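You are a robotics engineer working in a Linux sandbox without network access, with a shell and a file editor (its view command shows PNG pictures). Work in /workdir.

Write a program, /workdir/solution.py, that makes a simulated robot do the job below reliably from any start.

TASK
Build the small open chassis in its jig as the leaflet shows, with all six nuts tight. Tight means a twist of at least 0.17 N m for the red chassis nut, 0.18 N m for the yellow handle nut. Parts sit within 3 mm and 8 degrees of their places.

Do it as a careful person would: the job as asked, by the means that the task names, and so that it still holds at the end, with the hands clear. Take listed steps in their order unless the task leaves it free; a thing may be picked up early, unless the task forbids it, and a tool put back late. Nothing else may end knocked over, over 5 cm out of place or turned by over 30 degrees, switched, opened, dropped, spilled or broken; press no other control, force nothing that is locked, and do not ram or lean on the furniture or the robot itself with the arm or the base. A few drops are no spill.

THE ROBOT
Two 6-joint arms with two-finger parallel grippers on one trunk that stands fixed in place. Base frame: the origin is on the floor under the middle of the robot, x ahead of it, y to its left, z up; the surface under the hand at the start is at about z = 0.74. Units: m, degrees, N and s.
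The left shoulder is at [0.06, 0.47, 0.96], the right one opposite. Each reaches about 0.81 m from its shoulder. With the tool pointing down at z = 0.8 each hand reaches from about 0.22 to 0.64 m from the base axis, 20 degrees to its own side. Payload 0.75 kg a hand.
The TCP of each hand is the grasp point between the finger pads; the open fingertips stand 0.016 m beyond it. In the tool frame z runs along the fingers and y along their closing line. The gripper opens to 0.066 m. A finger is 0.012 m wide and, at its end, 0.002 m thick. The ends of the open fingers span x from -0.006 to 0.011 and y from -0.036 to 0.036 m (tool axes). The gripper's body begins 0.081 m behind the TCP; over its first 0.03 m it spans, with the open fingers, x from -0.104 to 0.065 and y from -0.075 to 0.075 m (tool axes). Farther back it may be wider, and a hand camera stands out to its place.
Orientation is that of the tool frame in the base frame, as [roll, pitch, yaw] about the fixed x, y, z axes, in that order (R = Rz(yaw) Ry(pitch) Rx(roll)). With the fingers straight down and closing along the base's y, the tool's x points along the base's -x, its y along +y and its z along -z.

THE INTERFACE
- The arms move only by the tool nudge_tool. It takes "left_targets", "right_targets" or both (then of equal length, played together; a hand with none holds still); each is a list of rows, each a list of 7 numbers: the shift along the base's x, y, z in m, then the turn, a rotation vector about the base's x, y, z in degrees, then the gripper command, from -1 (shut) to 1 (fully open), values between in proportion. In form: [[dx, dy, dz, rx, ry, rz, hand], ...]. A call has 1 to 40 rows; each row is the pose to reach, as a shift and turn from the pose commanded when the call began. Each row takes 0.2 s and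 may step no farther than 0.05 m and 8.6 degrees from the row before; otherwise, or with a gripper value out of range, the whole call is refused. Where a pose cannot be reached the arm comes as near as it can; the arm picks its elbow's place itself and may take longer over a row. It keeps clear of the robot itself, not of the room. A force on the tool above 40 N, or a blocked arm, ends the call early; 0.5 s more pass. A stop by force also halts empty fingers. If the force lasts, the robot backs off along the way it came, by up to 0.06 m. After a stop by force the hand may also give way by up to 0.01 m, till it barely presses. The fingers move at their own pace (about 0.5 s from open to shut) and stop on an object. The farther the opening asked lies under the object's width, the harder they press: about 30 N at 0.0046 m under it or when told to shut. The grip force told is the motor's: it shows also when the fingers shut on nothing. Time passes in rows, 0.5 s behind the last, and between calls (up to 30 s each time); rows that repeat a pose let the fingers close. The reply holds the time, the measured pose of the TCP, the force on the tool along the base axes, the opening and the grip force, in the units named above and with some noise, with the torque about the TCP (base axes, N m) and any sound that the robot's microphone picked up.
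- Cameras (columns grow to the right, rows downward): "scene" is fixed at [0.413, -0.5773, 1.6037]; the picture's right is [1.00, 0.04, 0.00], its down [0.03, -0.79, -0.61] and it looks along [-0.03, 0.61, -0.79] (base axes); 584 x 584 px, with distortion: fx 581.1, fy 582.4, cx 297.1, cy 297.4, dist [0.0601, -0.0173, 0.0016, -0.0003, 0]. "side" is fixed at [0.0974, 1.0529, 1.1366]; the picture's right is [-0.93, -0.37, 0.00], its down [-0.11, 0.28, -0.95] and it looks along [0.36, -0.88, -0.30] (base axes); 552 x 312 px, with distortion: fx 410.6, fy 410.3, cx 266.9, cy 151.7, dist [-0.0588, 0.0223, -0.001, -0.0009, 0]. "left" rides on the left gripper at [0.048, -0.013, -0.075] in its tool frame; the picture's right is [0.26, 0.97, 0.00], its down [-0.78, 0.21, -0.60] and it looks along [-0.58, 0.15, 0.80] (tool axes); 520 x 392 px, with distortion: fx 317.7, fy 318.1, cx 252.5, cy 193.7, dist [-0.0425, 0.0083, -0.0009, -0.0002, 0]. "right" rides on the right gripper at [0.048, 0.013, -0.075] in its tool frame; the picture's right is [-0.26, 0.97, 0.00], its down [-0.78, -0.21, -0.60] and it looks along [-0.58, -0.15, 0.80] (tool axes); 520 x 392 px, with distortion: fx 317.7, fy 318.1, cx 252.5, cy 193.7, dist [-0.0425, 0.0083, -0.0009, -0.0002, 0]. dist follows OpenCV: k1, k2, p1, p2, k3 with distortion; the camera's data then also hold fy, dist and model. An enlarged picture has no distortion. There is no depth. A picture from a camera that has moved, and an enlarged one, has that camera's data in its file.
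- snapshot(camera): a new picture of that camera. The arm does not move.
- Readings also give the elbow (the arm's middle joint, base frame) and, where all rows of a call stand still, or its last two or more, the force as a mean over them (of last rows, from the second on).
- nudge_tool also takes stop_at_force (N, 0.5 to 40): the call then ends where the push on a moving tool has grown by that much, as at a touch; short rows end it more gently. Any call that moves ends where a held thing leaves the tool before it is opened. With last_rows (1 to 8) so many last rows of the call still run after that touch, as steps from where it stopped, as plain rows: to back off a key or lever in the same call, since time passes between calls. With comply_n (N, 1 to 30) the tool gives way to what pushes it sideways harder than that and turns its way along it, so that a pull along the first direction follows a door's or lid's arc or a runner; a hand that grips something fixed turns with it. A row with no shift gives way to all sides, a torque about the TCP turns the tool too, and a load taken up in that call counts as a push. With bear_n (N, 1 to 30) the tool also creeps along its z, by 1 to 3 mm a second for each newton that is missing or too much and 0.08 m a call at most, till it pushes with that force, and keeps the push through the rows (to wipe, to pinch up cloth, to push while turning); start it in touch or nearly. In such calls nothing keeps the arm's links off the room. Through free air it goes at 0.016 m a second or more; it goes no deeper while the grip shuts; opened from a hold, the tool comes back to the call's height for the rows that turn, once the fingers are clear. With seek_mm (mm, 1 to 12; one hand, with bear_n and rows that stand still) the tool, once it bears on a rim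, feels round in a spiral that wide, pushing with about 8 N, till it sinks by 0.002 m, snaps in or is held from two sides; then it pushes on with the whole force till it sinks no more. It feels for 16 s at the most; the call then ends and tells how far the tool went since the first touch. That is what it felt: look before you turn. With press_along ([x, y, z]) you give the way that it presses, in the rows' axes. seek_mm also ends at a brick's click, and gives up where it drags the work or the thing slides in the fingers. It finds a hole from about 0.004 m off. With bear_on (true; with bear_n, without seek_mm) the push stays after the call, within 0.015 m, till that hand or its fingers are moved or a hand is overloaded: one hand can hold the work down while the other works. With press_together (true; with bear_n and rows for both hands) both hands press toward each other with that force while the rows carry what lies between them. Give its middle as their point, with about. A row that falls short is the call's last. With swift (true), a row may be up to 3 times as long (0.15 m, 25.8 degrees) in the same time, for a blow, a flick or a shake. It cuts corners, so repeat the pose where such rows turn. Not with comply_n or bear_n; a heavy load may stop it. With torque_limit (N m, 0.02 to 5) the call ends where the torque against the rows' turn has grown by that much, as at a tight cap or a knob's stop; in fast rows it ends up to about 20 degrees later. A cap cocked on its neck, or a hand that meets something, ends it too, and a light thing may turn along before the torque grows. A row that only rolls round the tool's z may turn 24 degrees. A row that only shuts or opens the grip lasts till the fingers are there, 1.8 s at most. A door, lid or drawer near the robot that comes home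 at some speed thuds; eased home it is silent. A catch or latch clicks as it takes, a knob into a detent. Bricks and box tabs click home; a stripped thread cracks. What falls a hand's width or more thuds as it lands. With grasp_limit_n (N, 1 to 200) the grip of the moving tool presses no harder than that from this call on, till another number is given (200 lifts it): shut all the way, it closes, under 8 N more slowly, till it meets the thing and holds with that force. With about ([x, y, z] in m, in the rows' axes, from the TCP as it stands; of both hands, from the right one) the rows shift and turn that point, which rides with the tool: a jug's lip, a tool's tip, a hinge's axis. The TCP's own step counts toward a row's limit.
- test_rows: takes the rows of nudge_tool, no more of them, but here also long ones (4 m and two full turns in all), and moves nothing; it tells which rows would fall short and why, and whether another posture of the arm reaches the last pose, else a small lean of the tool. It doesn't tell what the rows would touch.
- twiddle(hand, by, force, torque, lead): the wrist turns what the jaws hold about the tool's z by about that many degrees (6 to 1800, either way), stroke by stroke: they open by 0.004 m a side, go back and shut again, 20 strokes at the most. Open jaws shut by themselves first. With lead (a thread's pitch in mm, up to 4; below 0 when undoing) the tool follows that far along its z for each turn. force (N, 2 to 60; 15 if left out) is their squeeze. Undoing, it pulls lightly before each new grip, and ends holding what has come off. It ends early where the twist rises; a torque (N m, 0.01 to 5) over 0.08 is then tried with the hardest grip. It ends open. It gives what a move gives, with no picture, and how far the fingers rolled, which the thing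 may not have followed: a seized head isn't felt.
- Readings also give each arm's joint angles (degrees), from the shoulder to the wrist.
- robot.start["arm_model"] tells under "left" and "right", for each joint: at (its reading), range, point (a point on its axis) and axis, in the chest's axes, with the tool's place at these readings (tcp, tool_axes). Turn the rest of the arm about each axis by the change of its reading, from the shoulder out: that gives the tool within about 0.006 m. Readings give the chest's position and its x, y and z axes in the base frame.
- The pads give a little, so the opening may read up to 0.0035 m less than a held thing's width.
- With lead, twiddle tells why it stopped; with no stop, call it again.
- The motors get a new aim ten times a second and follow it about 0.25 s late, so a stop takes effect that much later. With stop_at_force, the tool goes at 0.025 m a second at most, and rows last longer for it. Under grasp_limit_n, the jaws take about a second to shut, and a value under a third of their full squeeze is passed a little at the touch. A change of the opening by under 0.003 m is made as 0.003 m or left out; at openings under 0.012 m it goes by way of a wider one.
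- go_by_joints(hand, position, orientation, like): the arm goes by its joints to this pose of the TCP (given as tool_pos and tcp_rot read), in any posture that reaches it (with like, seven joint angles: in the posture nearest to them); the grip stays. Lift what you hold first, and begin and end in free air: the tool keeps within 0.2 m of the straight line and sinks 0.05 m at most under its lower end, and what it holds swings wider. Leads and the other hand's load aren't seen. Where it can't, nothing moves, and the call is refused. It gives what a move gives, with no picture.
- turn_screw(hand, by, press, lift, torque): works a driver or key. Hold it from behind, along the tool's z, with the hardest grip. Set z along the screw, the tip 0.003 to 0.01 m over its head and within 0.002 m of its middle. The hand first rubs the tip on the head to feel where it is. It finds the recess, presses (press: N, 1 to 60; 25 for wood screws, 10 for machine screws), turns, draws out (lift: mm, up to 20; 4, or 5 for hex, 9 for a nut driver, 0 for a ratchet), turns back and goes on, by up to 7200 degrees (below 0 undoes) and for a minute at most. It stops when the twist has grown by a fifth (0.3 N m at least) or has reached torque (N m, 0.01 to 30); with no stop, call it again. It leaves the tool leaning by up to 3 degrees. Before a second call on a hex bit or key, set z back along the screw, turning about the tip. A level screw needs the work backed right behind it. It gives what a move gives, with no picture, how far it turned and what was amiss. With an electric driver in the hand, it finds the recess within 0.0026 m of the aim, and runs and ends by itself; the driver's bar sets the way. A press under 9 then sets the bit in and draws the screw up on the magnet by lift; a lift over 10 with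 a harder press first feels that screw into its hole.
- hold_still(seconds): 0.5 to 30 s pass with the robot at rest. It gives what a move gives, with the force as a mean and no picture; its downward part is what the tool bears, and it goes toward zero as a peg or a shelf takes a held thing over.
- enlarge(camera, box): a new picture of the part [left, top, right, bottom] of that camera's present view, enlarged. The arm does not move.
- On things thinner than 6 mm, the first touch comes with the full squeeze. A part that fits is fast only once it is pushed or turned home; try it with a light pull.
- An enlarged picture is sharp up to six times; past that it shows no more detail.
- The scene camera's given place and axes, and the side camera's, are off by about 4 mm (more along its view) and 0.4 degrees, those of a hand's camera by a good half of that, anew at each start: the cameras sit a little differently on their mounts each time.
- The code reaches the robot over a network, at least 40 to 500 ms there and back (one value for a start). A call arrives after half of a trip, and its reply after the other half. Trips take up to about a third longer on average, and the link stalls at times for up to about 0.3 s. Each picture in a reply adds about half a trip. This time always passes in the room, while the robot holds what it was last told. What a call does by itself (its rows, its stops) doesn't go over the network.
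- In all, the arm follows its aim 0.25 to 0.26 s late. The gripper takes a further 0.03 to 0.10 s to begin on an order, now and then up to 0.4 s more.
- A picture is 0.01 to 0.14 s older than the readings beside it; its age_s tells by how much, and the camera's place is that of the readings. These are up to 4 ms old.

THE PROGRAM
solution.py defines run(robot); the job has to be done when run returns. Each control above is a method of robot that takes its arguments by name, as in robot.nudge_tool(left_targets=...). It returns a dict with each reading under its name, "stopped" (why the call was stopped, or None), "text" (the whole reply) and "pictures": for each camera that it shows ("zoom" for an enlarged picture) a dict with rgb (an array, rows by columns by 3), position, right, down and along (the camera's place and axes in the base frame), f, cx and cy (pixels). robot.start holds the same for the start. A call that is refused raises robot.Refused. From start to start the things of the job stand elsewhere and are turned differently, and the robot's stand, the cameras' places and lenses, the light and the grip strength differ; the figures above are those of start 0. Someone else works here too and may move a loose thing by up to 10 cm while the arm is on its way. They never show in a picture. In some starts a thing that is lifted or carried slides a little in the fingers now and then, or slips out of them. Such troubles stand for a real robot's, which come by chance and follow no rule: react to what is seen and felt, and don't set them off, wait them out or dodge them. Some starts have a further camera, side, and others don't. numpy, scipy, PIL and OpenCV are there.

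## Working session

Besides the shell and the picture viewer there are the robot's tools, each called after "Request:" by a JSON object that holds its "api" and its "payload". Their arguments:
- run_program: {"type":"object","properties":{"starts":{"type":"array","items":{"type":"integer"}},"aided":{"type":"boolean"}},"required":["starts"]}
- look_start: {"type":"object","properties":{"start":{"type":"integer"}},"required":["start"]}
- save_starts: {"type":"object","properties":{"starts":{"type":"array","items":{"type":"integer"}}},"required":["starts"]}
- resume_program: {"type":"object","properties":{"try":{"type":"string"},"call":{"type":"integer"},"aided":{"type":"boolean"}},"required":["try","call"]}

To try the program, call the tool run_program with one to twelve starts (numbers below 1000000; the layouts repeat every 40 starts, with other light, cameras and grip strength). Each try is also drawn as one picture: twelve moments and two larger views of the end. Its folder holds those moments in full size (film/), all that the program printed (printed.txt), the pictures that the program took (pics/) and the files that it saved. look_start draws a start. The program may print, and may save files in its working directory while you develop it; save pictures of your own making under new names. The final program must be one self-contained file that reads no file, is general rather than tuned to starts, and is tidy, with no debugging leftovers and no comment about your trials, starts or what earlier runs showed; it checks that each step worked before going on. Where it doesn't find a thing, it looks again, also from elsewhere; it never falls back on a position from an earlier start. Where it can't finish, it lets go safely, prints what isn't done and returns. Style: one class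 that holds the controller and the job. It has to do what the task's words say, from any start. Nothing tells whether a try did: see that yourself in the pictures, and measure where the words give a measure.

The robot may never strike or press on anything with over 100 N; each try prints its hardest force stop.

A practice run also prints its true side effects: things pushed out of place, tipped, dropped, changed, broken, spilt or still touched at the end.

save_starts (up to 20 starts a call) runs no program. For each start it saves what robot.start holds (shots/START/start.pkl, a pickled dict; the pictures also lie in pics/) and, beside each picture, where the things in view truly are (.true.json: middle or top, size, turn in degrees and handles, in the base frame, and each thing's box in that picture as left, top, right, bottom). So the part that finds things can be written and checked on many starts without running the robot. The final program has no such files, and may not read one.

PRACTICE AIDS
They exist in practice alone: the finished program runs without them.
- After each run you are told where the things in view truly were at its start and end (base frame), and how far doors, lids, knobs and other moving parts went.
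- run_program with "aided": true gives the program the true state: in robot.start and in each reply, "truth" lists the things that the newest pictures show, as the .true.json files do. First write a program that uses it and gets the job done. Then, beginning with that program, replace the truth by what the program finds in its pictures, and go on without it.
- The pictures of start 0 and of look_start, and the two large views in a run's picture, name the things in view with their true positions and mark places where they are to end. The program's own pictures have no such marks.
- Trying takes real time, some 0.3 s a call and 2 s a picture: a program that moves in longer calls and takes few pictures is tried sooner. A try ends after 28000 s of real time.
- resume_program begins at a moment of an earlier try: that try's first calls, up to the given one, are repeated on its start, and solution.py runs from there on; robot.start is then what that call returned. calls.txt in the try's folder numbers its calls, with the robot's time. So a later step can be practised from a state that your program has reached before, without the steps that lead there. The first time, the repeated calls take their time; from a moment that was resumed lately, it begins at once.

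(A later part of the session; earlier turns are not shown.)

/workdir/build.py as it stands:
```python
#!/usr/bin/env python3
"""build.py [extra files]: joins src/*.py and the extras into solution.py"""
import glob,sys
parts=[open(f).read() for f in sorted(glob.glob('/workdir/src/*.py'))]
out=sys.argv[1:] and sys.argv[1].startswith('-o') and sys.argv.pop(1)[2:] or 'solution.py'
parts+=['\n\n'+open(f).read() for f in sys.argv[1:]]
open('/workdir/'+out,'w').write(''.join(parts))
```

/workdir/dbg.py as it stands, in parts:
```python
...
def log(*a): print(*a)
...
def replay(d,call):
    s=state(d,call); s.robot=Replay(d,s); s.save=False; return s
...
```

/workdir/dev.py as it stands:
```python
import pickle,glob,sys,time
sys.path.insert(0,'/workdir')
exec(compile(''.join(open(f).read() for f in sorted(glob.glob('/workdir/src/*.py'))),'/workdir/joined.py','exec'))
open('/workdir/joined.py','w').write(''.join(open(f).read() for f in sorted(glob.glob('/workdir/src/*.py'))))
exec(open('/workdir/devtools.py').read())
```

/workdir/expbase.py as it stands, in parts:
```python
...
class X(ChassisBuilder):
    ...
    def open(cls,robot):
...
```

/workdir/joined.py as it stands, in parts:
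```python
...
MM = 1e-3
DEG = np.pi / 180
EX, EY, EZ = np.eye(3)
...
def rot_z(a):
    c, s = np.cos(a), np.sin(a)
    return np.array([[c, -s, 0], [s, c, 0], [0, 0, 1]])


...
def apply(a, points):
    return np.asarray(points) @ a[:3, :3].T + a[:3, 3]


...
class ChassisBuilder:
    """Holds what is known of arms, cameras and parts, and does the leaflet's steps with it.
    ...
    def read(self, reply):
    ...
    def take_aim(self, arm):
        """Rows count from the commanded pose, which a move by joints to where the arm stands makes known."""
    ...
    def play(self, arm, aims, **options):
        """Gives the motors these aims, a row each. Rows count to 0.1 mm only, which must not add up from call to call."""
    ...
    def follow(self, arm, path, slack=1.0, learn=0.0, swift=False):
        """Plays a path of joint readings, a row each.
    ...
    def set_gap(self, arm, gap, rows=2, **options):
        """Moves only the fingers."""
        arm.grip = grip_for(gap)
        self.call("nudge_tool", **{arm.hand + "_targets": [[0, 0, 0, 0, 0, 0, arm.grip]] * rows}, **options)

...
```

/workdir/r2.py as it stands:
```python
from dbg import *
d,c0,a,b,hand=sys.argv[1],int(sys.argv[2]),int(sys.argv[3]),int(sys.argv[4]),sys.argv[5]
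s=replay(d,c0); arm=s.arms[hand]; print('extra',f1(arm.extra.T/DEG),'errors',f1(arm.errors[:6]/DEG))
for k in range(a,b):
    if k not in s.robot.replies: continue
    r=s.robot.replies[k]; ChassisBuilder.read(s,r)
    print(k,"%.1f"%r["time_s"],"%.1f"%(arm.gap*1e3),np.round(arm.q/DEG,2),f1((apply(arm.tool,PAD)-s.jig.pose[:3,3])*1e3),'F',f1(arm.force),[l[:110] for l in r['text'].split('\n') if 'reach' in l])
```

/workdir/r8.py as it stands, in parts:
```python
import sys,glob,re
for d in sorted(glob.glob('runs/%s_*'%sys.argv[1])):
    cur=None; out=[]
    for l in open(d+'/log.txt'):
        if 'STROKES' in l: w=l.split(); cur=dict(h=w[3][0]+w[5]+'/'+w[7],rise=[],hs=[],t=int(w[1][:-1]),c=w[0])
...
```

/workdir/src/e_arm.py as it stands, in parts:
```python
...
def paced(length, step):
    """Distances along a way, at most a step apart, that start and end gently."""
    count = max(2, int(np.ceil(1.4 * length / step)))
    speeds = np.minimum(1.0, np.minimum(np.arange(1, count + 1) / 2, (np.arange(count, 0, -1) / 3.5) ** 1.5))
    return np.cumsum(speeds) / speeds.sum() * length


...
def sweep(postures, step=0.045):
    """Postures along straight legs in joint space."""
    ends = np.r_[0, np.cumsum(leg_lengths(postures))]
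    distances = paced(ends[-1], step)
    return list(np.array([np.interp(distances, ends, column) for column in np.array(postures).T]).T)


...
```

```bash
cd /workdir; cat > r9.py <<'E'
from dbg import *
import re
for d in sorted(glob.glob('runs/%s_*'%sys.argv[1])):
    L=[l.split() for l in open(d+'/log.txt') if 'STROKES' in l and 'lean 0' in l]
    s=None
    for w in L:
        c=int(w[0]); s=s or replay(d[5:],c); arm=s.arms[w[3]]; prev=None; out=[]; back=[]
        for k in range(c,c+60):
            if k not in s.robot.replies: continue
            ChassisBuilder.read(s,s.robot.replies[k]); now=(arm.q.copy(),apply(arm.tool,EZ*13*MM),arm.gap)
            if prev and abs(now[0][5]-prev[0][5])>5:
                dd=rot_z(-now[0][0])@(now[1]-prev[1])*1e3
                if prev[2]<0.0235 : out.append('%+.0f%+.0f%+.0f'%tuple(dd))
            prev=now
        if out: print(d[14:],c,w[3][0],'q3 %.0f'%(arm.q[2]/DEG),' '.join(out))
E
OMP_NUM_THREADS=1 python3 r9.py 032 | sort -k5,5n; OMP_NUM_THREADS=1 python3 r2.py 032_start89 888 908 925 left | cut -c1-200
```

```text
89 888 l q3 34 +1-0-2 +0+1-4 +0-0-2 -1-1-4
87 783 r q3 40 +1-1-2 +3-1-3 +2-0-4 +1-2-2 -1-0-4 -0+0-2
43 847 l q3 42 +1-0-3 +3+0-1 +0+1-2 -0+0-4 +1+0-2 -1+0-3
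91 858 l q3 42 +1+0-2 +1-1-1 +0-1-1 +1-2-1 +2-1-1 +1-0-1
46 818 l q3 44 +0+3+6 +1+1-2
84 519 r q3 45 +2-1-1 +1-1-1 +1-0-1 +1+0-1 +3-0-1 +1+1-1
84 674 l q3 46 +1+0-2 +0+0-1 +0-0-2 -0+2-3 +1-0-2 +2+1-2
88 599 l q3 46 +1-1-3 +2-1-1 -0-0-4 +1-0-2 +0-0-2 +0-0-2
88 747 r q3 48 +2-1-3 +1+0-5 +3-1-2 +1-1-3 +0+1-3 -0+1-4
15 1191 l q3 52 +0-0-2 +2-1-1 +3-1-1 +2-1-2 +1-0-2 +0-1-1
43 994 r q3 52 +2+1-1 +2+0-2 +2-0-2 +1-1-1 +1-2-1 +1-1-1
87 933 l q3 53 +2-0-2 +1-1-2 +1-1-1 +1-1-4 +3-1-1 +1-1-2
56 772 l q3 54 -0-1-6 -1+1-4 +2+0-2 +2-1-2 +2-2-1 +0-1-4
50 758 l q3 55 +2-1-1 +3-1-2 +2-1-1 +2-3-2 +2-1-2 +1-2-2
89 1168 r q3 55 -0+0-1 +1+0-1 +0-1-2 +1-1-1 +0-1-1 +0+1-2 +5+2-2
91 1006 r q3 55 -0-1-2 +2-1-2 +2-0-1 +0+0-2 +1-1-1 +1-0-1
15 1338 r q3 56 -1+1-4 -1+1-3 +1-1-3 +3-1-1 +1-1-1 +2-1-1
93 1374 r q3 57 +0-0-3 +1-1-1 +1-0-3 +0+1-2 +0+0-2 +0+1-4
93 1229 l q3 58 +2-0-2 +0+0-3 -1-1-1 +2-1-2 +1-0-2 +1-1-2
81 744 l q3 60 +1+2-1 +2-1-1 +3-1-1 +1-1-1 +2-0-1 +0-0-1
46 1172 l q3 61 +2-0-2 +1-1-4 +1-1-2 +1-0-2 +1-1-1 +0+0-2
81 926 l q3 65 -0+1-3 +1-1-1 +2-0-1 +1-1-1 +1-0-1 +1-1-1
56 938 l q3 71 +1+0-1 +2-1-1 +2-1-1 +1-1-2 +3-1-1 +2-1-2
50 949 l q3 73 -1+1-3 +2-1-1 +0-1-1 +1+1-2 +1-0-2 -0+1-2
84 992 l q3 81 +1-1-1 -0-0-1 +1+0-1 +1-0-2 +0+0-1 +0-0-1
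87 1084 r q3 81 +2-1-2 +1-1-1 +1-1-1 +1-0-1 +0-1-1 -0+0-1
88 888 l q3 81 -0+0-3 +2-0-1 +1-0-1 +0-0-1 +1-0-1 +2-1-1
89 1293 l q3 81 +1-1-2 +1+0-2 -0-1-1 +1+0-2 +1-1-2 +1-1-2
84 842 r q3 82 -0+0-1 +2-1-1 +2-2-1 +3-2-1 +2-1-1 +0+0-1
43 1146 l q3 83 +0-1-4 +1-1-1 -0-0-1 +0-0-1 +1-0-1 +0+0-1
88 1043 r q3 83 +0-1-1 +0-1-1 +1+0-1 -0+0-1 +1-1-2 +0-1-1
91 1152 l q3 83 +0-1-2 +1-2-1 +1-1-1 +2-1-1 +1-1-1 +1-1-1
46 1367 l q3 95 -1+1-1 +2-2-1 +2-1-1 +2-1-1 +2-1-2 +1-1-1
81 1087 l q3 99 +1+0-1 +3-1-2 +1-1-1 +1-0-1 +0+0-1 -0+0-1
56 1107 l q3 101 -1+1-2 +1-1-1 +1-1-3 +1-1-1 +1-1-1 +1-1-2
50 1142 l q3 102 -0+0-2 -0-1-1 +0+0-1 +1-0-1 +2+0-2 +0+0-1
extra [-0.0 0.0 0.0 0.0 0.2 -0.1 -0.0 0.1 -0.1 -0.0 0.1 -0.0] errors [-0.2 -0.6 0.4 0.7 -2.1 -0.2]
908 1577.3 30.8 [ -33.83   59.45   36.89   -0.52   85.45 -157.5 ] [61.8 88.1 75.9] F [19.4 -13.3 -3.3] []
912 1579.8 30.8 [ -33.84   59.52   36.     -0.7    86.26 -157.55] [62.0 87.1 79.8] F [-13.8 9.1 1.3] []
913 1581.2 21.8 [ -33.82   59.5    36.05   -0.91   86.22 -157.53] [61.7 86.7 79.8] F [-6.5 4.0 2.0] []
914 1586.4 21.8 [-33.86  59.92  35.55  -0.81  86.41 157.35] [63.2 88.4 78.1] F [-7.2 4.8 5.2] []
915 1587.5 30.8 [-33.99  60.18  35.33  -0.81  86.75 157.53] [61.6 87.8 76.5] F [-18.0 12.0 0.2] []
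916 1592.6 30.8 [ -33.78   60.08   35.61   -0.97   86.53 -157.56] [61.1 87.3 76.1] F [17.9 -12.0 -2.0] []
917 1594.1 21.8 [ -33.76   59.96   35.01   -1.     87.04 -157.61] [62.0 86.8 80.5] F [-11.3 7.6 -4.2] []
918 1599.2 21.8 [-33.94  59.97  35.83  -0.9   86.28 157.42] [61.9 87.9 76.0] F [-14.8 9.6 2.2] []
919 1600.3 30.8 [-33.95  60.19  35.99  -1.01  86.2  157.42] [60.8 88.0 73.0] F [-1.6 1.6 0.9] []
920 1605.4 30.8 [ -33.97   59.83   36.25   -0.73   86.09 -157.76] [60.2 86.7 75.3] F [18.6 -13.0 -3.2] []
924 1607.7 30.8 [ -34.03   60.13   34.51   -0.47   87.56 -157.86] [61.3 86.3 81.3] F [-12.3 8.9 0.2] []
```

```bash
cd /workdir; cat > r10.py <<'E'
from dbg import *
import re
for d in sorted(glob.glob('runs/%s_*'%sys.argv[1])):
    L=[l.split() for l in open(d+'/log.txt') if 'STROKES' in l]
    s=None
    for w in L[:4]:
        c=int(w[0]); s=s or replay(d[5:],c); arm=s.arms[w[3]]; prev=None; out=[]; back=[]
        for k in range(c,c+60):
            if k not in s.robot.replies: continue
            ChassisBuilder.read(s,s.robot.replies[k]); now=(arm.q.copy(),apply(arm.tool,EZ*13*MM),arm.gap,(rot_z(-arm.q[0])@arm.force)[0])
            if prev and prev[2]>0.029 and now[2]<0.024:
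                dd=rot_z(-now[0][0])@(now[1]-prev[1])*1e3
                out.append('%+.0f%+.0f%+.0f'%tuple(dd)+'(%.0f>%.0f)'%(prev[3],now[3]))
            prev=now
        if out: print(d[14:],c,w[3][0]+w[5],'q3 %.0f'%(arm.q[2]/DEG),' '.join(out[:6]))
E
OMP_NUM_THREADS=1 python3 r10.py 032 | sort -k5,5n | awk 'NR<22 || NR%5==0'
```

```text
15 577 l50 q3 34 +0-1+0(-12>-6) -1-0-1(16>12) -1-0-0(14>13) -0-1-0(14>14) -0-0+0(14>13) -1-1+0(16>7)
89 888 l0 q3 34 -0-0+0(4>13) -0-1+0(-3>0) -0-1-0(-17>-8) +1+0+4(22>-14) +0-0+0(-20>-17)
15 882 r50 q3 38 +0-1-1(-22>-23) -0-0-2(-23>-14) +0-1-1(-20>-1) -0-1-2(-23>-16) +0-0-1(-22>4) -0-1-1(-23>-21)
93 929 r45 q3 39 +1-1+1(-23>10) -0-0-1(-23>-17) +1+0-1(-22>2) +1+0-2(-23>2) +1-1+0(-23>-12) +1+0+0(-23>6)
87 783 r0 q3 40 +1-0-1(-21>-11) -0+1+2(29>14) -0+0-0(18>5) -0-1+0(27>27) +0-1-0(13>5) -2-0-4(3>-3)
43 530 r45 q3 42 +1-0-1(-23>-13) +1-1-0(-24>-23) -1-0-1(-24>-24) +0-0-0(-22>-25) +1-0+0(-23>-22) +0-0+1(-20>-24)
43 847 l0 q3 42 +1+0-0(-7>-0) +0-1+0(4>22) +0-0+0(-12>-23) +1+0+0(-5>18) +0-0+0(-2>14) -1+0+1(26>6)
91 858 l0 q3 42 -0-0+0(-21>-20) -0+1-1(25>27) +0-0-0(-20>-21) -1-0-1(12>6) -0+0+0(27>5) +0+0+0(-14>-4)
91 546 r40 q3 43 -0-0-0(-21>-22) +0+0-0(-21>15) -0+0+0(-21>-22) +0+0+0(-22>-21) +0-0-1(-21>-21) -0+0+0(-21>-22)
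46 818 l0 q3 44 -0+0-3(-22>1) +1+2+0(-17>-16) -1-0+2(25>-9)
50 469 l30 q3 44 +0-1-0(20>18) -1-2-0(19>9) -1-1-0(19>17) -0-1-0(20>15) +0+0+0(17>14) -0-0+1(19>4)
84 519 r0 q3 45 +0-0+0(20>6) -0-0+0(29>28) +1+1-0(3>16) +0+0-0(4>27) +0+0+0(13>-2) +1+1+0(11>14)
56 482 l35 q3 46 -1-1+1(19>13) -1-0-0(8>8) -0-0+0(19>15) +0-0-0(19>17) -0+1-0(19>12) -1-0-1(15>8)
84 674 l0 q3 46 -1-0+0(3>-6) +0+0+0(14>12) +1+1+1(-18>-12) +0+0-0(-5>-6) +1+0+2(-17>-17) -1+1+0(12>-4)
88 599 l0 q3 46 -0-0+0(-21>-8) -0+0-0(5>7) +0+0+0(12>14) -0+0-0(1>11) +0+0-0(8>10) -0+0-1(21>27)
88 747 r0 q3 48 -0+1+3(6>-9) -1+0+1(15>14) -1-1-1(19>17) -0+0+0(15>11) -0+0-1(16>5) -0-0-0(10>1)
15 1191 l0 q3 52 +0-0+0(8>-5) -1+1-2(3>-10) -0+1+0(11>15) +1+0+0(12>20) -0+0-0(22>5) +0-0-0(23>11)
43 994 r0 q3 52 -1-0-1(2>-14) -0+2-1(16>5) -0+1+1(17>-10) +1+0+0(8>21) +0+1+0(-0>9) -1+1+1(10>13)
89 1036 l10 q3 52 +0-0+0(22>11) -0+0+0(7>23) -0-0+0(22>10) -0+0+0(16>22) +0-0+0(10>18)
87 933 l0 q3 53 -1-1+0(24>10) -0-2+0(20>23) +0-1+0(5>17) +1+0+0(3>9) -1-0+1(21>-8) -0+0+1(16>15)
56 772 l0 q3 54 +1-0+0(9>3) +2-0+0(-5>5) +1+0+0(13>20) -0+0+0(15>6) -0-0+0(8>15) -1-0+0(14>16)
15 1338 r0 q3 56 +0-0+1(-17>-16) -0-0-0(16>18) +0+0-0(1>12) -1-0-1(16>10) +0+1-1(6>4) +0+0+0(11>6)
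46 1172 l0 q3 61 -1-0+0(12>-2) -0+1+1(2>1) -0-1+0(18>19) +0+0+0(12>8) +0+0+0(12>11) +0-1-1(14>21)
50 949 l0 q3 73 -0-0+1(13>13) +0+1+0(-0>9) +0-0-0(-14>-10) +0+0+0(7>11) +0+1+0(7>5) -1-0-0(15>6)
88 888 l0 q3 81 +0+0+0(6>1) -0+1+0(4>9) +0+0+0(10>15) -0-0-0(15>16) -0+1+0(14>11) -0+0+0(8>2)
91 1152 l0 q3 83 +0+0+0(6>5) +0-0-0(6>8) -0-0+0(13>9) +0+0+0(13>9) +0-0-0(5>-1) -0-0+0(9>-1)
```

```bash
cd /workdir; grep -n "def paced" -A10 src/*.py; grep -n "def sweep" -A10 src/e_arm.py; cat > e17.py <<'E'
def run(robot):
    s=ChassisBuilder(robot); a=s.arms['left']; s.take_aim(a)
    def show(t,ref): 
        d=rot_z(-a.q[0])@(a.tool-ref)[:3,3]*1e3; return '%s%+.1f%+.1f%+.1f'%(t,*d)
    for q3 in (35,50):
        q=np.array([-20,35,q3,0,0,-157.0]); q[4]=180-q[1]-q[2]; q=q*DEG
        s.follow(a,sweep([a.q,q])); s.set_gap(a,0.03,rows=5); base=a.aim.copy()
        for step,swift in ((21,True),(14,True),(7.6,False)):
            out=[]
            for rep in range(2):
                for sg in (1,-1):
                    ref=a.tool; ang=paced(315*DEG,step*DEG); ang=ang if sg>0 else 315*DEG-ang
                    s.play(a,[base+np.eye(6)[5]*x for x in list(ang)+[ang[-1]]],swift=swift); out.append(show('| ',ref))
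                    for k in range(2):
                        ref=a.tool; s.set_gap(a,0.03,rows=3); out.append(show('',ref))
            print(q3,step,*out)
E
python3 build.py e17.py
```

```text
src/e_arm.py:121:def paced(length, step):
src/e_arm.py-122-    """Distances along a way, at most a step apart, that start and end gently."""
src/e_arm.py-123-    count = max(2, int(np.ceil(1.4 * length / step)))
src/e_arm.py-124-    speeds = np.minimum(1.0, np.minimum(np.arange(1, count + 1) / 2, (np.arange(count, 0, -1) / 3.5) ** 1.5))
src/e_arm.py-125-    return np.cumsum(speeds) / speeds.sum() * length
src/e_arm.py-126-
src/e_arm.py-127-
src/e_arm.py-128-def leg_lengths(postures):
src/e_arm.py-129-    return np.maximum(norm(np.diff(postures, axis=0) * [0.55, 0.5, 0.4, 0.3, 0.35, 0.33]), 1e-6)
src/e_arm.py-130-
src/e_arm.py-131-
132:def sweep(postures, step=0.045):
133-    """Postures along straight legs in joint space."""
134-    ends = np.r_[0, np.cumsum(leg_lengths(postures))]
135-    distances = paced(ends[-1], step)
136-    return list(np.array([np.interp(distances, ends, column) for column in np.array(postures).T]).T)
137-
138-
139-def hoist(q, height):
140-    """Postures in which the tool rises; where the arm is too short to go straight up, the shoulder swings it."""
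141-    postures, count = [q], int(height / 0.02) + 1
142-    for _ in range(count):
```

Request:
{"api": "run_program", "payload": {"starts": [89,46]}}

```text
start 89: the program ran to its end; ended at 280 s after 85 calls; force stops 0; side effects: none; picture: runs/033_start89/film.png
truly, at the start (base frame, m): chassis foot middle [0.468, -0.226, 0.773], turned -128.0 degrees; chassis foot middle [0.345, 0.106, 0.773], turned 36.0 degrees; chassis foot middle [0.439, -0.17, 0.773], turned -19.0 degrees; chassis foot middle [0.395, -0.268, 0.773], turned -12.0 degrees; long black rail middle [0.468, 0.219, 0.755], turned 12.0 degrees; black cross rail middle [0.553, 0.342, 0.791], turned -7.0 degrees; silver upright middle [0.303, 0.165, 0.77], turned -31.0 degrees; blue board carrier middle [0.633, -0.38, 0.748], turned 177.0 degrees; long black rail middle [0.44, 0.288, 0.755], turned 1.0 degrees; black cross rail middle [0.566, 0.415, 0.791], turned -23.0 degrees; silver upright middle [0.342, 0.448, 0.77], turned 30.0 degrees; blue board carrier middle [0.573, -0.231, 0.748], turned -129.0 degrees; orange carrying handle middle [0.443, -0.109, 0.758], turned 2.0 degrees; red chassis nut middle [0.359, -0.413, 0.747], turned 84.0 degrees; red chassis nut middle [0.501, -0.352, 0.747], turned 14.0 degrees; red chassis nut middle [0.35, -0.233, 0.747], turned 159.0 degrees
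truly, at the end (base frame, m): chassis foot middle [0.468, -0.226, 0.773], turned -128.0 degrees; chassis foot middle [0.345, 0.106, 0.773], turned 36.0 degrees; chassis foot middle [0.439, -0.17, 0.773], turned -19.0 degrees; chassis foot middle [0.395, -0.268, 0.773], turned -12.0 degrees; long black rail middle [0.468, 0.219, 0.755], turned 12.0 degrees; black cross rail middle [0.553, 0.342, 0.791], turned -7.0 degrees; silver upright middle [0.303, 0.165, 0.77], turned -31.0 degrees; blue board carrier middle [0.633, -0.38, 0.748], turned 177.0 degrees; long black rail middle [0.44, 0.288, 0.755], turned 1.0 degrees; black cross rail middle [0.566, 0.415, 0.791], turned -23.0 degrees; silver upright middle [0.342, 0.448, 0.77], turned 30.0 degrees; blue board carrier middle [0.573, -0.231, 0.748], turned -129.0 degrees; orange carrying handle middle [0.443, -0.109, 0.758], turned 2.0 degrees; red chassis nut middle [0.359, -0.413, 0.747], turned 84.0 degrees; red chassis nut middle [0.501, -0.352, 0.747], turned 14.0 degrees; red chassis nut middle [0.35, -0.233, 0.747], turned 159.0 degrees
35 21 | +1.8+1.9-2.0 +0.0+0.0+0.0 +0.0+0.0+0.0 | -1.1-0.7+1.6 +0.0+0.0+0.0 +0.0+0.0+0.0 | +1.2+0.3-0.5 +0.0+0.0+0.0 +0.0+0.0+0.0 | -0.5-0.3+0.2 +0.0+0.0+0.0 +0.0+0.0+0.0
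35 14 | +0.7+0.3-8.1 +0.0+0.0+0.0 +0.0+0.0+0.0 | -0.0+0.1+2.5 +0.0+0.0+0.0 +0.0+0.0+0.0 | -0.1-0.5+4.9 +0.0+0.0+0.0 +0.0+0.0+0.0 | -0.5+0.0+1.5 +0.0+0.0+0.0 +0.0+0.0+0.0
35 7.6 | +1.0+0.0-8.0 +0.0+0.0+0.0 +0.0+0.0+0.0 | +0.4+0.0+0.9 +0.0+0.0+0.0 +0.0+0.0+0.0 | -1.1-0.1+5.6 +0.0+0.0+0.0 +0.0+0.0+0.0 | +0.7-0.3-4.1 -0.2+0.0-0.4 +0.0+0.0+0.0
50 21 | -1.1-1.6-5.2 +0.0+0.0+0.0 +0.0+0.0+0.0 | -0.5+0.1+1.2 -0.1+0.2+0.0 +0.0+0.0+0.0 | +0.9-0.0-0.5 +0.0+0.0+0.0 +0.0+0.0+0.0 | -0.7-0.3-0.5 -0.1+0.2-0.3 +0.0+0.0+0.0
50 14 | +0.4-0.0+2.5 +0.0+0.0+0.0 +0.0+0.0+0.0 | -0.1+0.2-1.0 +0.0+0.0+0.0 +0.0+0.0+0.0 | -0.6+0.3-1.0 +0.0+0.0+0.0 +0.0+0.0+0.0 | +0.6-0.5+1.9 +0.0+0.0+0.0 +0.0+0.0+0.0
50 7.6 | -0.4+0.7-1.2 +0.0+0.0+0.0 +0.0+0.0+0.0 | +0.0-0.4+1.3 +0.0+0.0+0.0 +0.0+0.0+0.0 | +0.5-0.6+2.6 +0.0+0.0+0.0 +0.0+0.0+0.0 | -0.0+0.1-0.5 +0.0+0.0+0.0 -0.0+0.0+0.1

start 46: the program ran to its end; ended at 275 s after 85 calls; force stops 0; side effects: none; picture: runs/033_start46/film.png
truly, at the start (base frame, m): chassis foot middle [0.295, 0.07, 0.773], turned -55.0 degrees; chassis foot middle [0.34, 0.143, 0.773], turned -160.0 degrees; chassis foot middle [0.49, -0.149, 0.773], turned -115.0 degrees; chassis foot middle [0.539, -0.144, 0.773], turned -165.0 degrees; long black rail middle [0.462, 0.287, 0.755], turned -1.0 degrees; black cross rail middle [0.438, 0.398, 0.791], turned -2.0 degrees; silver upright middle [0.286, 0.211, 0.77], turned -16.0 degrees; blue board carrier middle [0.462, -0.072, 0.748], turned -8.0 degrees; long black rail middle [0.402, 0.332, 0.755], turned 5.0 degrees; black cross rail middle [0.393, 0.49, 0.791], turned -13.0 degrees; silver upright middle [0.308, 0.39, 0.77], turned -177.0 degrees; blue board carrier middle [0.445, -0.256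, 0.748], turned -178.0 degrees; orange carrying handle middle [0.34, 0.003, 0.758], turned 89.0 degrees; red chassis nut middle [0.438, -0.156, 0.747], turned -124.0 degrees; red chassis nut middle [0.33, -0.207, 0.747], turned 163.0 degrees; red chassis nut middle [0.642, -0.228, 0.747], turned 95.0 degrees
truly, at the end (base frame, m): chassis foot middle [0.295, 0.07, 0.773], turned -55.0 degrees; chassis foot middle [0.34, 0.143, 0.773], turned -160.0 degrees; chassis foot middle [0.49, -0.149, 0.773], turned -115.0 degrees; chassis foot middle [0.539, -0.144, 0.773], turned -165.0 degrees; long black rail middle [0.462, 0.287, 0.755], turned -1.0 degrees; black cross rail middle [0.438, 0.398, 0.791], turned -2.0 degrees; silver upright middle [0.286, 0.211, 0.77], turned -16.0 degrees; blue board carrier middle [0.462, -0.072, 0.748], turned -8.0 degrees; long black rail middle [0.402, 0.332, 0.755], turned 5.0 degrees; black cross rail middle [0.393, 0.49, 0.791], turned -13.0 degrees; silver upright middle [0.308, 0.39, 0.77], turned -177.0 degrees; blue board carrier middle [0.445, -0.256, 0.748], turned -178.0 degrees; orange carrying handle middle [0.34, 0.003, 0.758], turned 89.0 degrees; red chassis nut middle [0.438, -0.156, 0.747], turned -124.0 degrees; red chassis nut middle [0.33, -0.207, 0.747], turned 163.0 degrees; red chassis nut middle [0.642, -0.228, 0.747], turned 95.0 degrees
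35 21 | +0.5+0.4+1.8 -0.0+0.3-0.0 +0.0+0.0+0.0 | -0.8-0.4-4.3 -0.0-0.0+0.5 +0.0+0.0+0.0 | +1.5+0.5-4.0 +0.0+0.0+0.0 +0.0+0.0+0.0 | +0.4+0.7+2.9 +0.1+0.0-1.6 +0.0+0.0+0.0
35 14 | -1.0-0.2-0.5 +0.0+0.0+0.0 +0.0+0.0+0.0 | +0.7-0.1-1.8 -0.0+0.0+0.1 +0.0+0.0+0.0 | -1.4-0.2+5.2 +0.0+0.0+0.0 +0.0+0.0+0.0 | +0.2-0.2+2.5 +0.0+0.0+0.0 +0.0+0.0+0.0
35 7.6 | +1.7+0.2-2.2 +0.0+0.0+0.0 +0.0+0.0+0.0 | -0.9-0.0-0.9 +0.0-0.0-0.5 +0.0+0.0+0.0 | -0.7+0.4+3.4 +0.0+0.0+0.0 +0.0+0.0+0.0 | +0.3-0.7-4.4 -0.0+0.0-0.0 +0.0+0.0+0.0
50 21 | -1.1-0.1+2.5 +0.0+0.0+0.0 +0.0+0.0+0.0 | +1.2-0.2+1.6 +0.0+0.0+0.0 +0.0+0.0+0.0 | -1.1+0.3-1.0 +0.0+0.0+0.0 +0.0+0.0+0.0 | +1.4-0.0-0.4 +0.0+0.0+0.0 +0.0+0.0+0.0
50 14 | -2.5+0.6+0.3 -0.1-0.0+0.1 +0.0+0.0+0.0 | +2.4-0.6-0.1 +0.0+0.0+0.0 +0.0+0.0+0.0 | +0.3+0.2+2.1 -0.0-0.0-0.0 +0.0+0.0+0.0 | -1.2-0.2+1.7 +0.0+0.0+0.0 +0.0+0.0+0.0
50 7.6 | +0.5+0.3-1.0 +0.0+0.0+0.0 +0.0+0.0+0.0 | -1.0-0.0-1.7 +0.0+0.0+0.0 +0.0+0.0+0.0 | +0.2-0.0-1.1 +0.0+0.0+0.0 +0.0+0.0+0.0 | +0.5-0.7+2.6 +0.0-0.0+0.0 +0.0+0.0+0.0
```

```bash
cd /workdir; cp -r src src_old4; grep -n "def finish" -A32 src/b_shapes.py; cat ed.py; sed -n 1,50p expbase.py; sed -n 65,110p expbase.py
```

```text
121:def finish(shape, spacing=4 * MM):
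122-    """Packs a drawn shape into arrays in metres."""
123-    rows = np.array(shape.edges).reshape(-1, 16)
124-    corners = np.vstack([c for _, c in shape.solids])
125-    middles = np.array([c.mean(0) for _, c in shape.solids])
126-    return Record(point=rows[:, :3] * MM, tangent=rows[:, 3:6], face1=rows[:, 6:9], face2=rows[:, 9:12],
127-                  radius=rows[:, 12] * MM, side=rows[:, 13], paint=rows[:, 14].astype(int), weight=rows[:, 15],
128-                  planes=np.array([p for p, _ in shape.solids]), middles=middles,
129-                  cloud=edge_cloud([c for _, c in shape.solids], spacing),
130-                  reaches=np.array([norm(c - m).max() for (_, c), m in zip(shape.solids, middles)]),
131-                  low=corners.min(0), high=corners.max(0))
132-
133-
def sub(f,a,b,cnt=1):
    s=open('/workdir/src/'+f).read(); assert a in s,(f,a); open('/workdir/src/'+f,'w').write(s.replace(a,b,cnt))
def cut(f,a,b,new):
    s=open('/workdir/src/'+f).read(); i=s.index(a); j=s.index(b,i) if b else len(s); open('/workdir/src/'+f,'w').write(s[:i]+new+s[j:])
import traceback, copy
def f1(v): return '['+' '.join('%.1f'%x for x in np.ravel(v))+']'
class Stop(Exception): pass
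class X(ChassisBuilder):
    ncall=0; told=[]; nfit=0; save=True; now=0; nset=0; truth=[]; until=None; MAXSET=8; recheck=False; TMAX=4700; checked=[]
    def say(s,*a): log(f'{s.ncall:4d} {s.now:5.0f}s',*a)
    def read(s,r):
        super().read(r); s.now=r['time_s']
        if s.save:
            with open('replies.pkl','ab') as f: pickle.dump((s.ncall,{k:v for k,v in r.items() if k not in('pictures','truth','arm_model')}),f)
        if s.ncall and r['stopped']: s.say('STOPPED',r['stopped'][:300])
        new=[l[:200] for l in r.get('text','').split('\n') if not l.startswith(('left_','right_','time_s','chest','moved','held still')) and (l[:14] not in s.told or 'ound' in l or 'heard' in l)]
        if new and s.ncall: s.say('TEXT',new); s.told=s.told+[l[:14] for l in new]
    def call(s,name,**a):
        if s.now>s.TMAX: raise Stop()
        s.ncall+=1; return super().call(name,**a)
    def look(s,*a,**k):
        s.ncall+=1; return super().look(*a,**k)
    def rel(s,p,ref=None):
        ref=s.jig.pose if ref is None else ref
        return f1(difference(p,ref)*U6)
    def fit(s,views,movers,start=3*MM):
        b=[m.pose for m,_ in movers]; e=[v.eye.pose for v in views]; t=time.process_time()
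        sets=super().fit(views,movers,start); s.nfit+=1
        if movers:
            m=movers[0][0]
            s.say(f'    fit{s.nfit} {m.kind} m={m.match:.2f} n={m.seen:.0f} d',s.rel(m.pose,b[0]),'sd',f1(np.sqrt(np.diag(m.covariance))*U6),'eyes',[round(float(v.eye.match),2) for v in views],s.rel(views[0].eye.pose,e[0]),f'{time.process_time()-t:.1f}s')
        if s.save: tile([overlay(v,sets) for v in views],3,f'fit{s.nfit:03d}.jpg')
        return sets
    def measure(s,a,part,goal,thorough=False):
        s.flush()
        r=super().measure(a,part,goal,thorough)
        d=difference(part.pose,goal); d[5]=wrap(yaw_of(part.pose)-yaw_of(goal),2*np.pi/KINDS[part.kind].turns)
        d[3:5]=(goal[:3,:3]@np.cross(EZ,goal[:3,:3].T@part.pose[:3,2]))[:2]
        s.say('   measured',part.kind,f1(d*U6),'F',f1(a.force),'gap %.1f'%(a.gap*1e3)); return r
    def settle(s,a,f,g,*x,**k):
        n=s.ncall; super().settle(a,f,g,*x,**k); s.say('    settle',s.ncall-n,'q3 %.0f'%(a.q[2]/DEG),s.rel(a.tool@f,g))
    def travel(s,a,goal,gap=None):
        t=time.process_time(); super().travel(a,goal,gap); s.say('  travel',a.hand,f1(goal/DEG),f1((a.q-goal)/DEG),f'{time.process_time()-t:.1f}s')
    def plan(s,name):
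        t=time.process_time(); c=super().plan(name)
        s.say('PLAN',name,c.arm.hand,'cost %.1f'%c.cost,'w',c.width*1e3,'tip',f1(apply(c.grasp,FINGERTIP)*1e3),'lean %.0f'%(np.arccos(-c.grasp[2,2])/DEG),'from',s.rel(c.source.where),'to',s.rel(c.target.where),'relay' if c.target.place is None else '',f'{time.process_time()-t:.1f}s'); return c
    def pick(s,c):
        super().pick(c); s.say(' picked gap %.1f'%(c.arm.gap*1e3),'sq',c.arm.squeeze,'tips in part',f1(apply(inverse(c.arm.grasp),FINGERTIP)*1e3))
    def deliver(s,a):
        p=a.held; super().deliver(a); s.say('DELIVERED',p.kind,s.rel(p.pose),p.place is not None)
    def best_strokes(s,n):
        b=super().best_strokes(n); s.say('STROKES',b.arm.hand,'lean %.0f'%(b.lean/DEG),round(b.start/DEG),round(b.span/DEG)); return b
    felt=[]
    def flush(s):
    def tighten(s,n):
        super().tighten(n); s.say('TIGHT',n.kind,s.rel(n.pose))
    def survey(s,focus=None):
        t=time.process_time(); super().survey(focus)
        s.say('SURVEY',None if focus is None else f1(focus*1e3),'missing',{n:s.missing(n) for n in KINDS if s.missing(n)},f'{time.process_time()-t:.0f}s')
        s.say('   ',' '.join(f"{p.kind}{'*' if p.place is not None else ''}{f1(np.r_[difference(p.pose,s.jig.pose)[:3]*1e3,tilt_of(p.pose)/DEG])}" for p in s.parts))
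    def report(s,e):
        tb=traceback.extract_tb(e.__traceback__)
        s.say('SETBACK',repr(e)[:300],'<',' '.join(f'{f.name}:{f.lineno}' for f in tb[1:] if f.name not in('call','read'))); s.nset+=1
        print(f'{s.ncall} {s.now:.0f}s',str(e)[:150])
        if s.nset>s.MAXSET: raise Stop()
    def next_step(s):
        s.dump()
        for k in ('red','yellow'):
            if s.recheck and k not in s.checked and not s.open_places(k) and all(p.tight for p in s.placed(k)):
                s.checked=s.checked+[k]; s.say('RECHECK',k)
                for p in sorted(s.placed(k),key=lambda p:s.remoteness(p.place))[-2 if k=='red' else -1:]: p.tight=False; p.tries=[]
        if s.until and not s.open_places(s.until) and all(p.tight for p in s.placed() if KINDS[p.kind].nut): raise Stop()
        return super().next_step()
    def take_stock(s):
        s.dump(); super().take_stock()
    def dump(s):
        try: s.call('hold_still',seconds=0.5)
        except RuntimeError as e: s.say('dump',e)
        d={k:v for k,v in s.__dict__.items() if k not in('robot','nset','until','MAXSET')}
        for a in s.arms.values():
            if a.carry:
                for st in (a.carry.source,a.carry.target): st.scene=st.tools=st.reach=st.known=None
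        for l in s.lenses.values(): l.rgb=l.rgb[...,:0]
        with open(f'state_{s.ncall}_{s.now:.1f}_{s.arms["left"].q[0]/DEG:.0f}.pkl','wb') as f:
            p=pickle.Pickler(f); ids={id(v):('shape',k) for k,v in SHAPES.items()}
            ids.update({id(pl):('place',n,k) for n,kind in KINDS.items() for k,pl in enumerate(kind.places)})
            p.persistent_id=lambda o: ids.get(id(o)); p.dump(d)
        s.say('DUMP')
    @classmethod
    def load(cls,robot,path):
        s=cls.__new__(cls); u=pickle.Unpickler(open(path,'rb'))
        u.persistent_load=lambda k: SHAPES[k[1]] if k[0]=='shape' else KINDS[k[1]].places[k[2]]
        s.__dict__.update(u.load()); s.robot=robot
        for p in s.parts: p.tries=p.tries if isinstance(getattr(p,'tries',0),list) else []
        return s
    @classmethod
    def open(cls,robot):
        t=robot.start['time_s']
        if t<1: return cls(robot)
        c=sorted(glob.glob('/workdir/runs/*/state_*_*_*.pkl'),key=lambda f:abs(float(f.split('_')[-2])-t))
```

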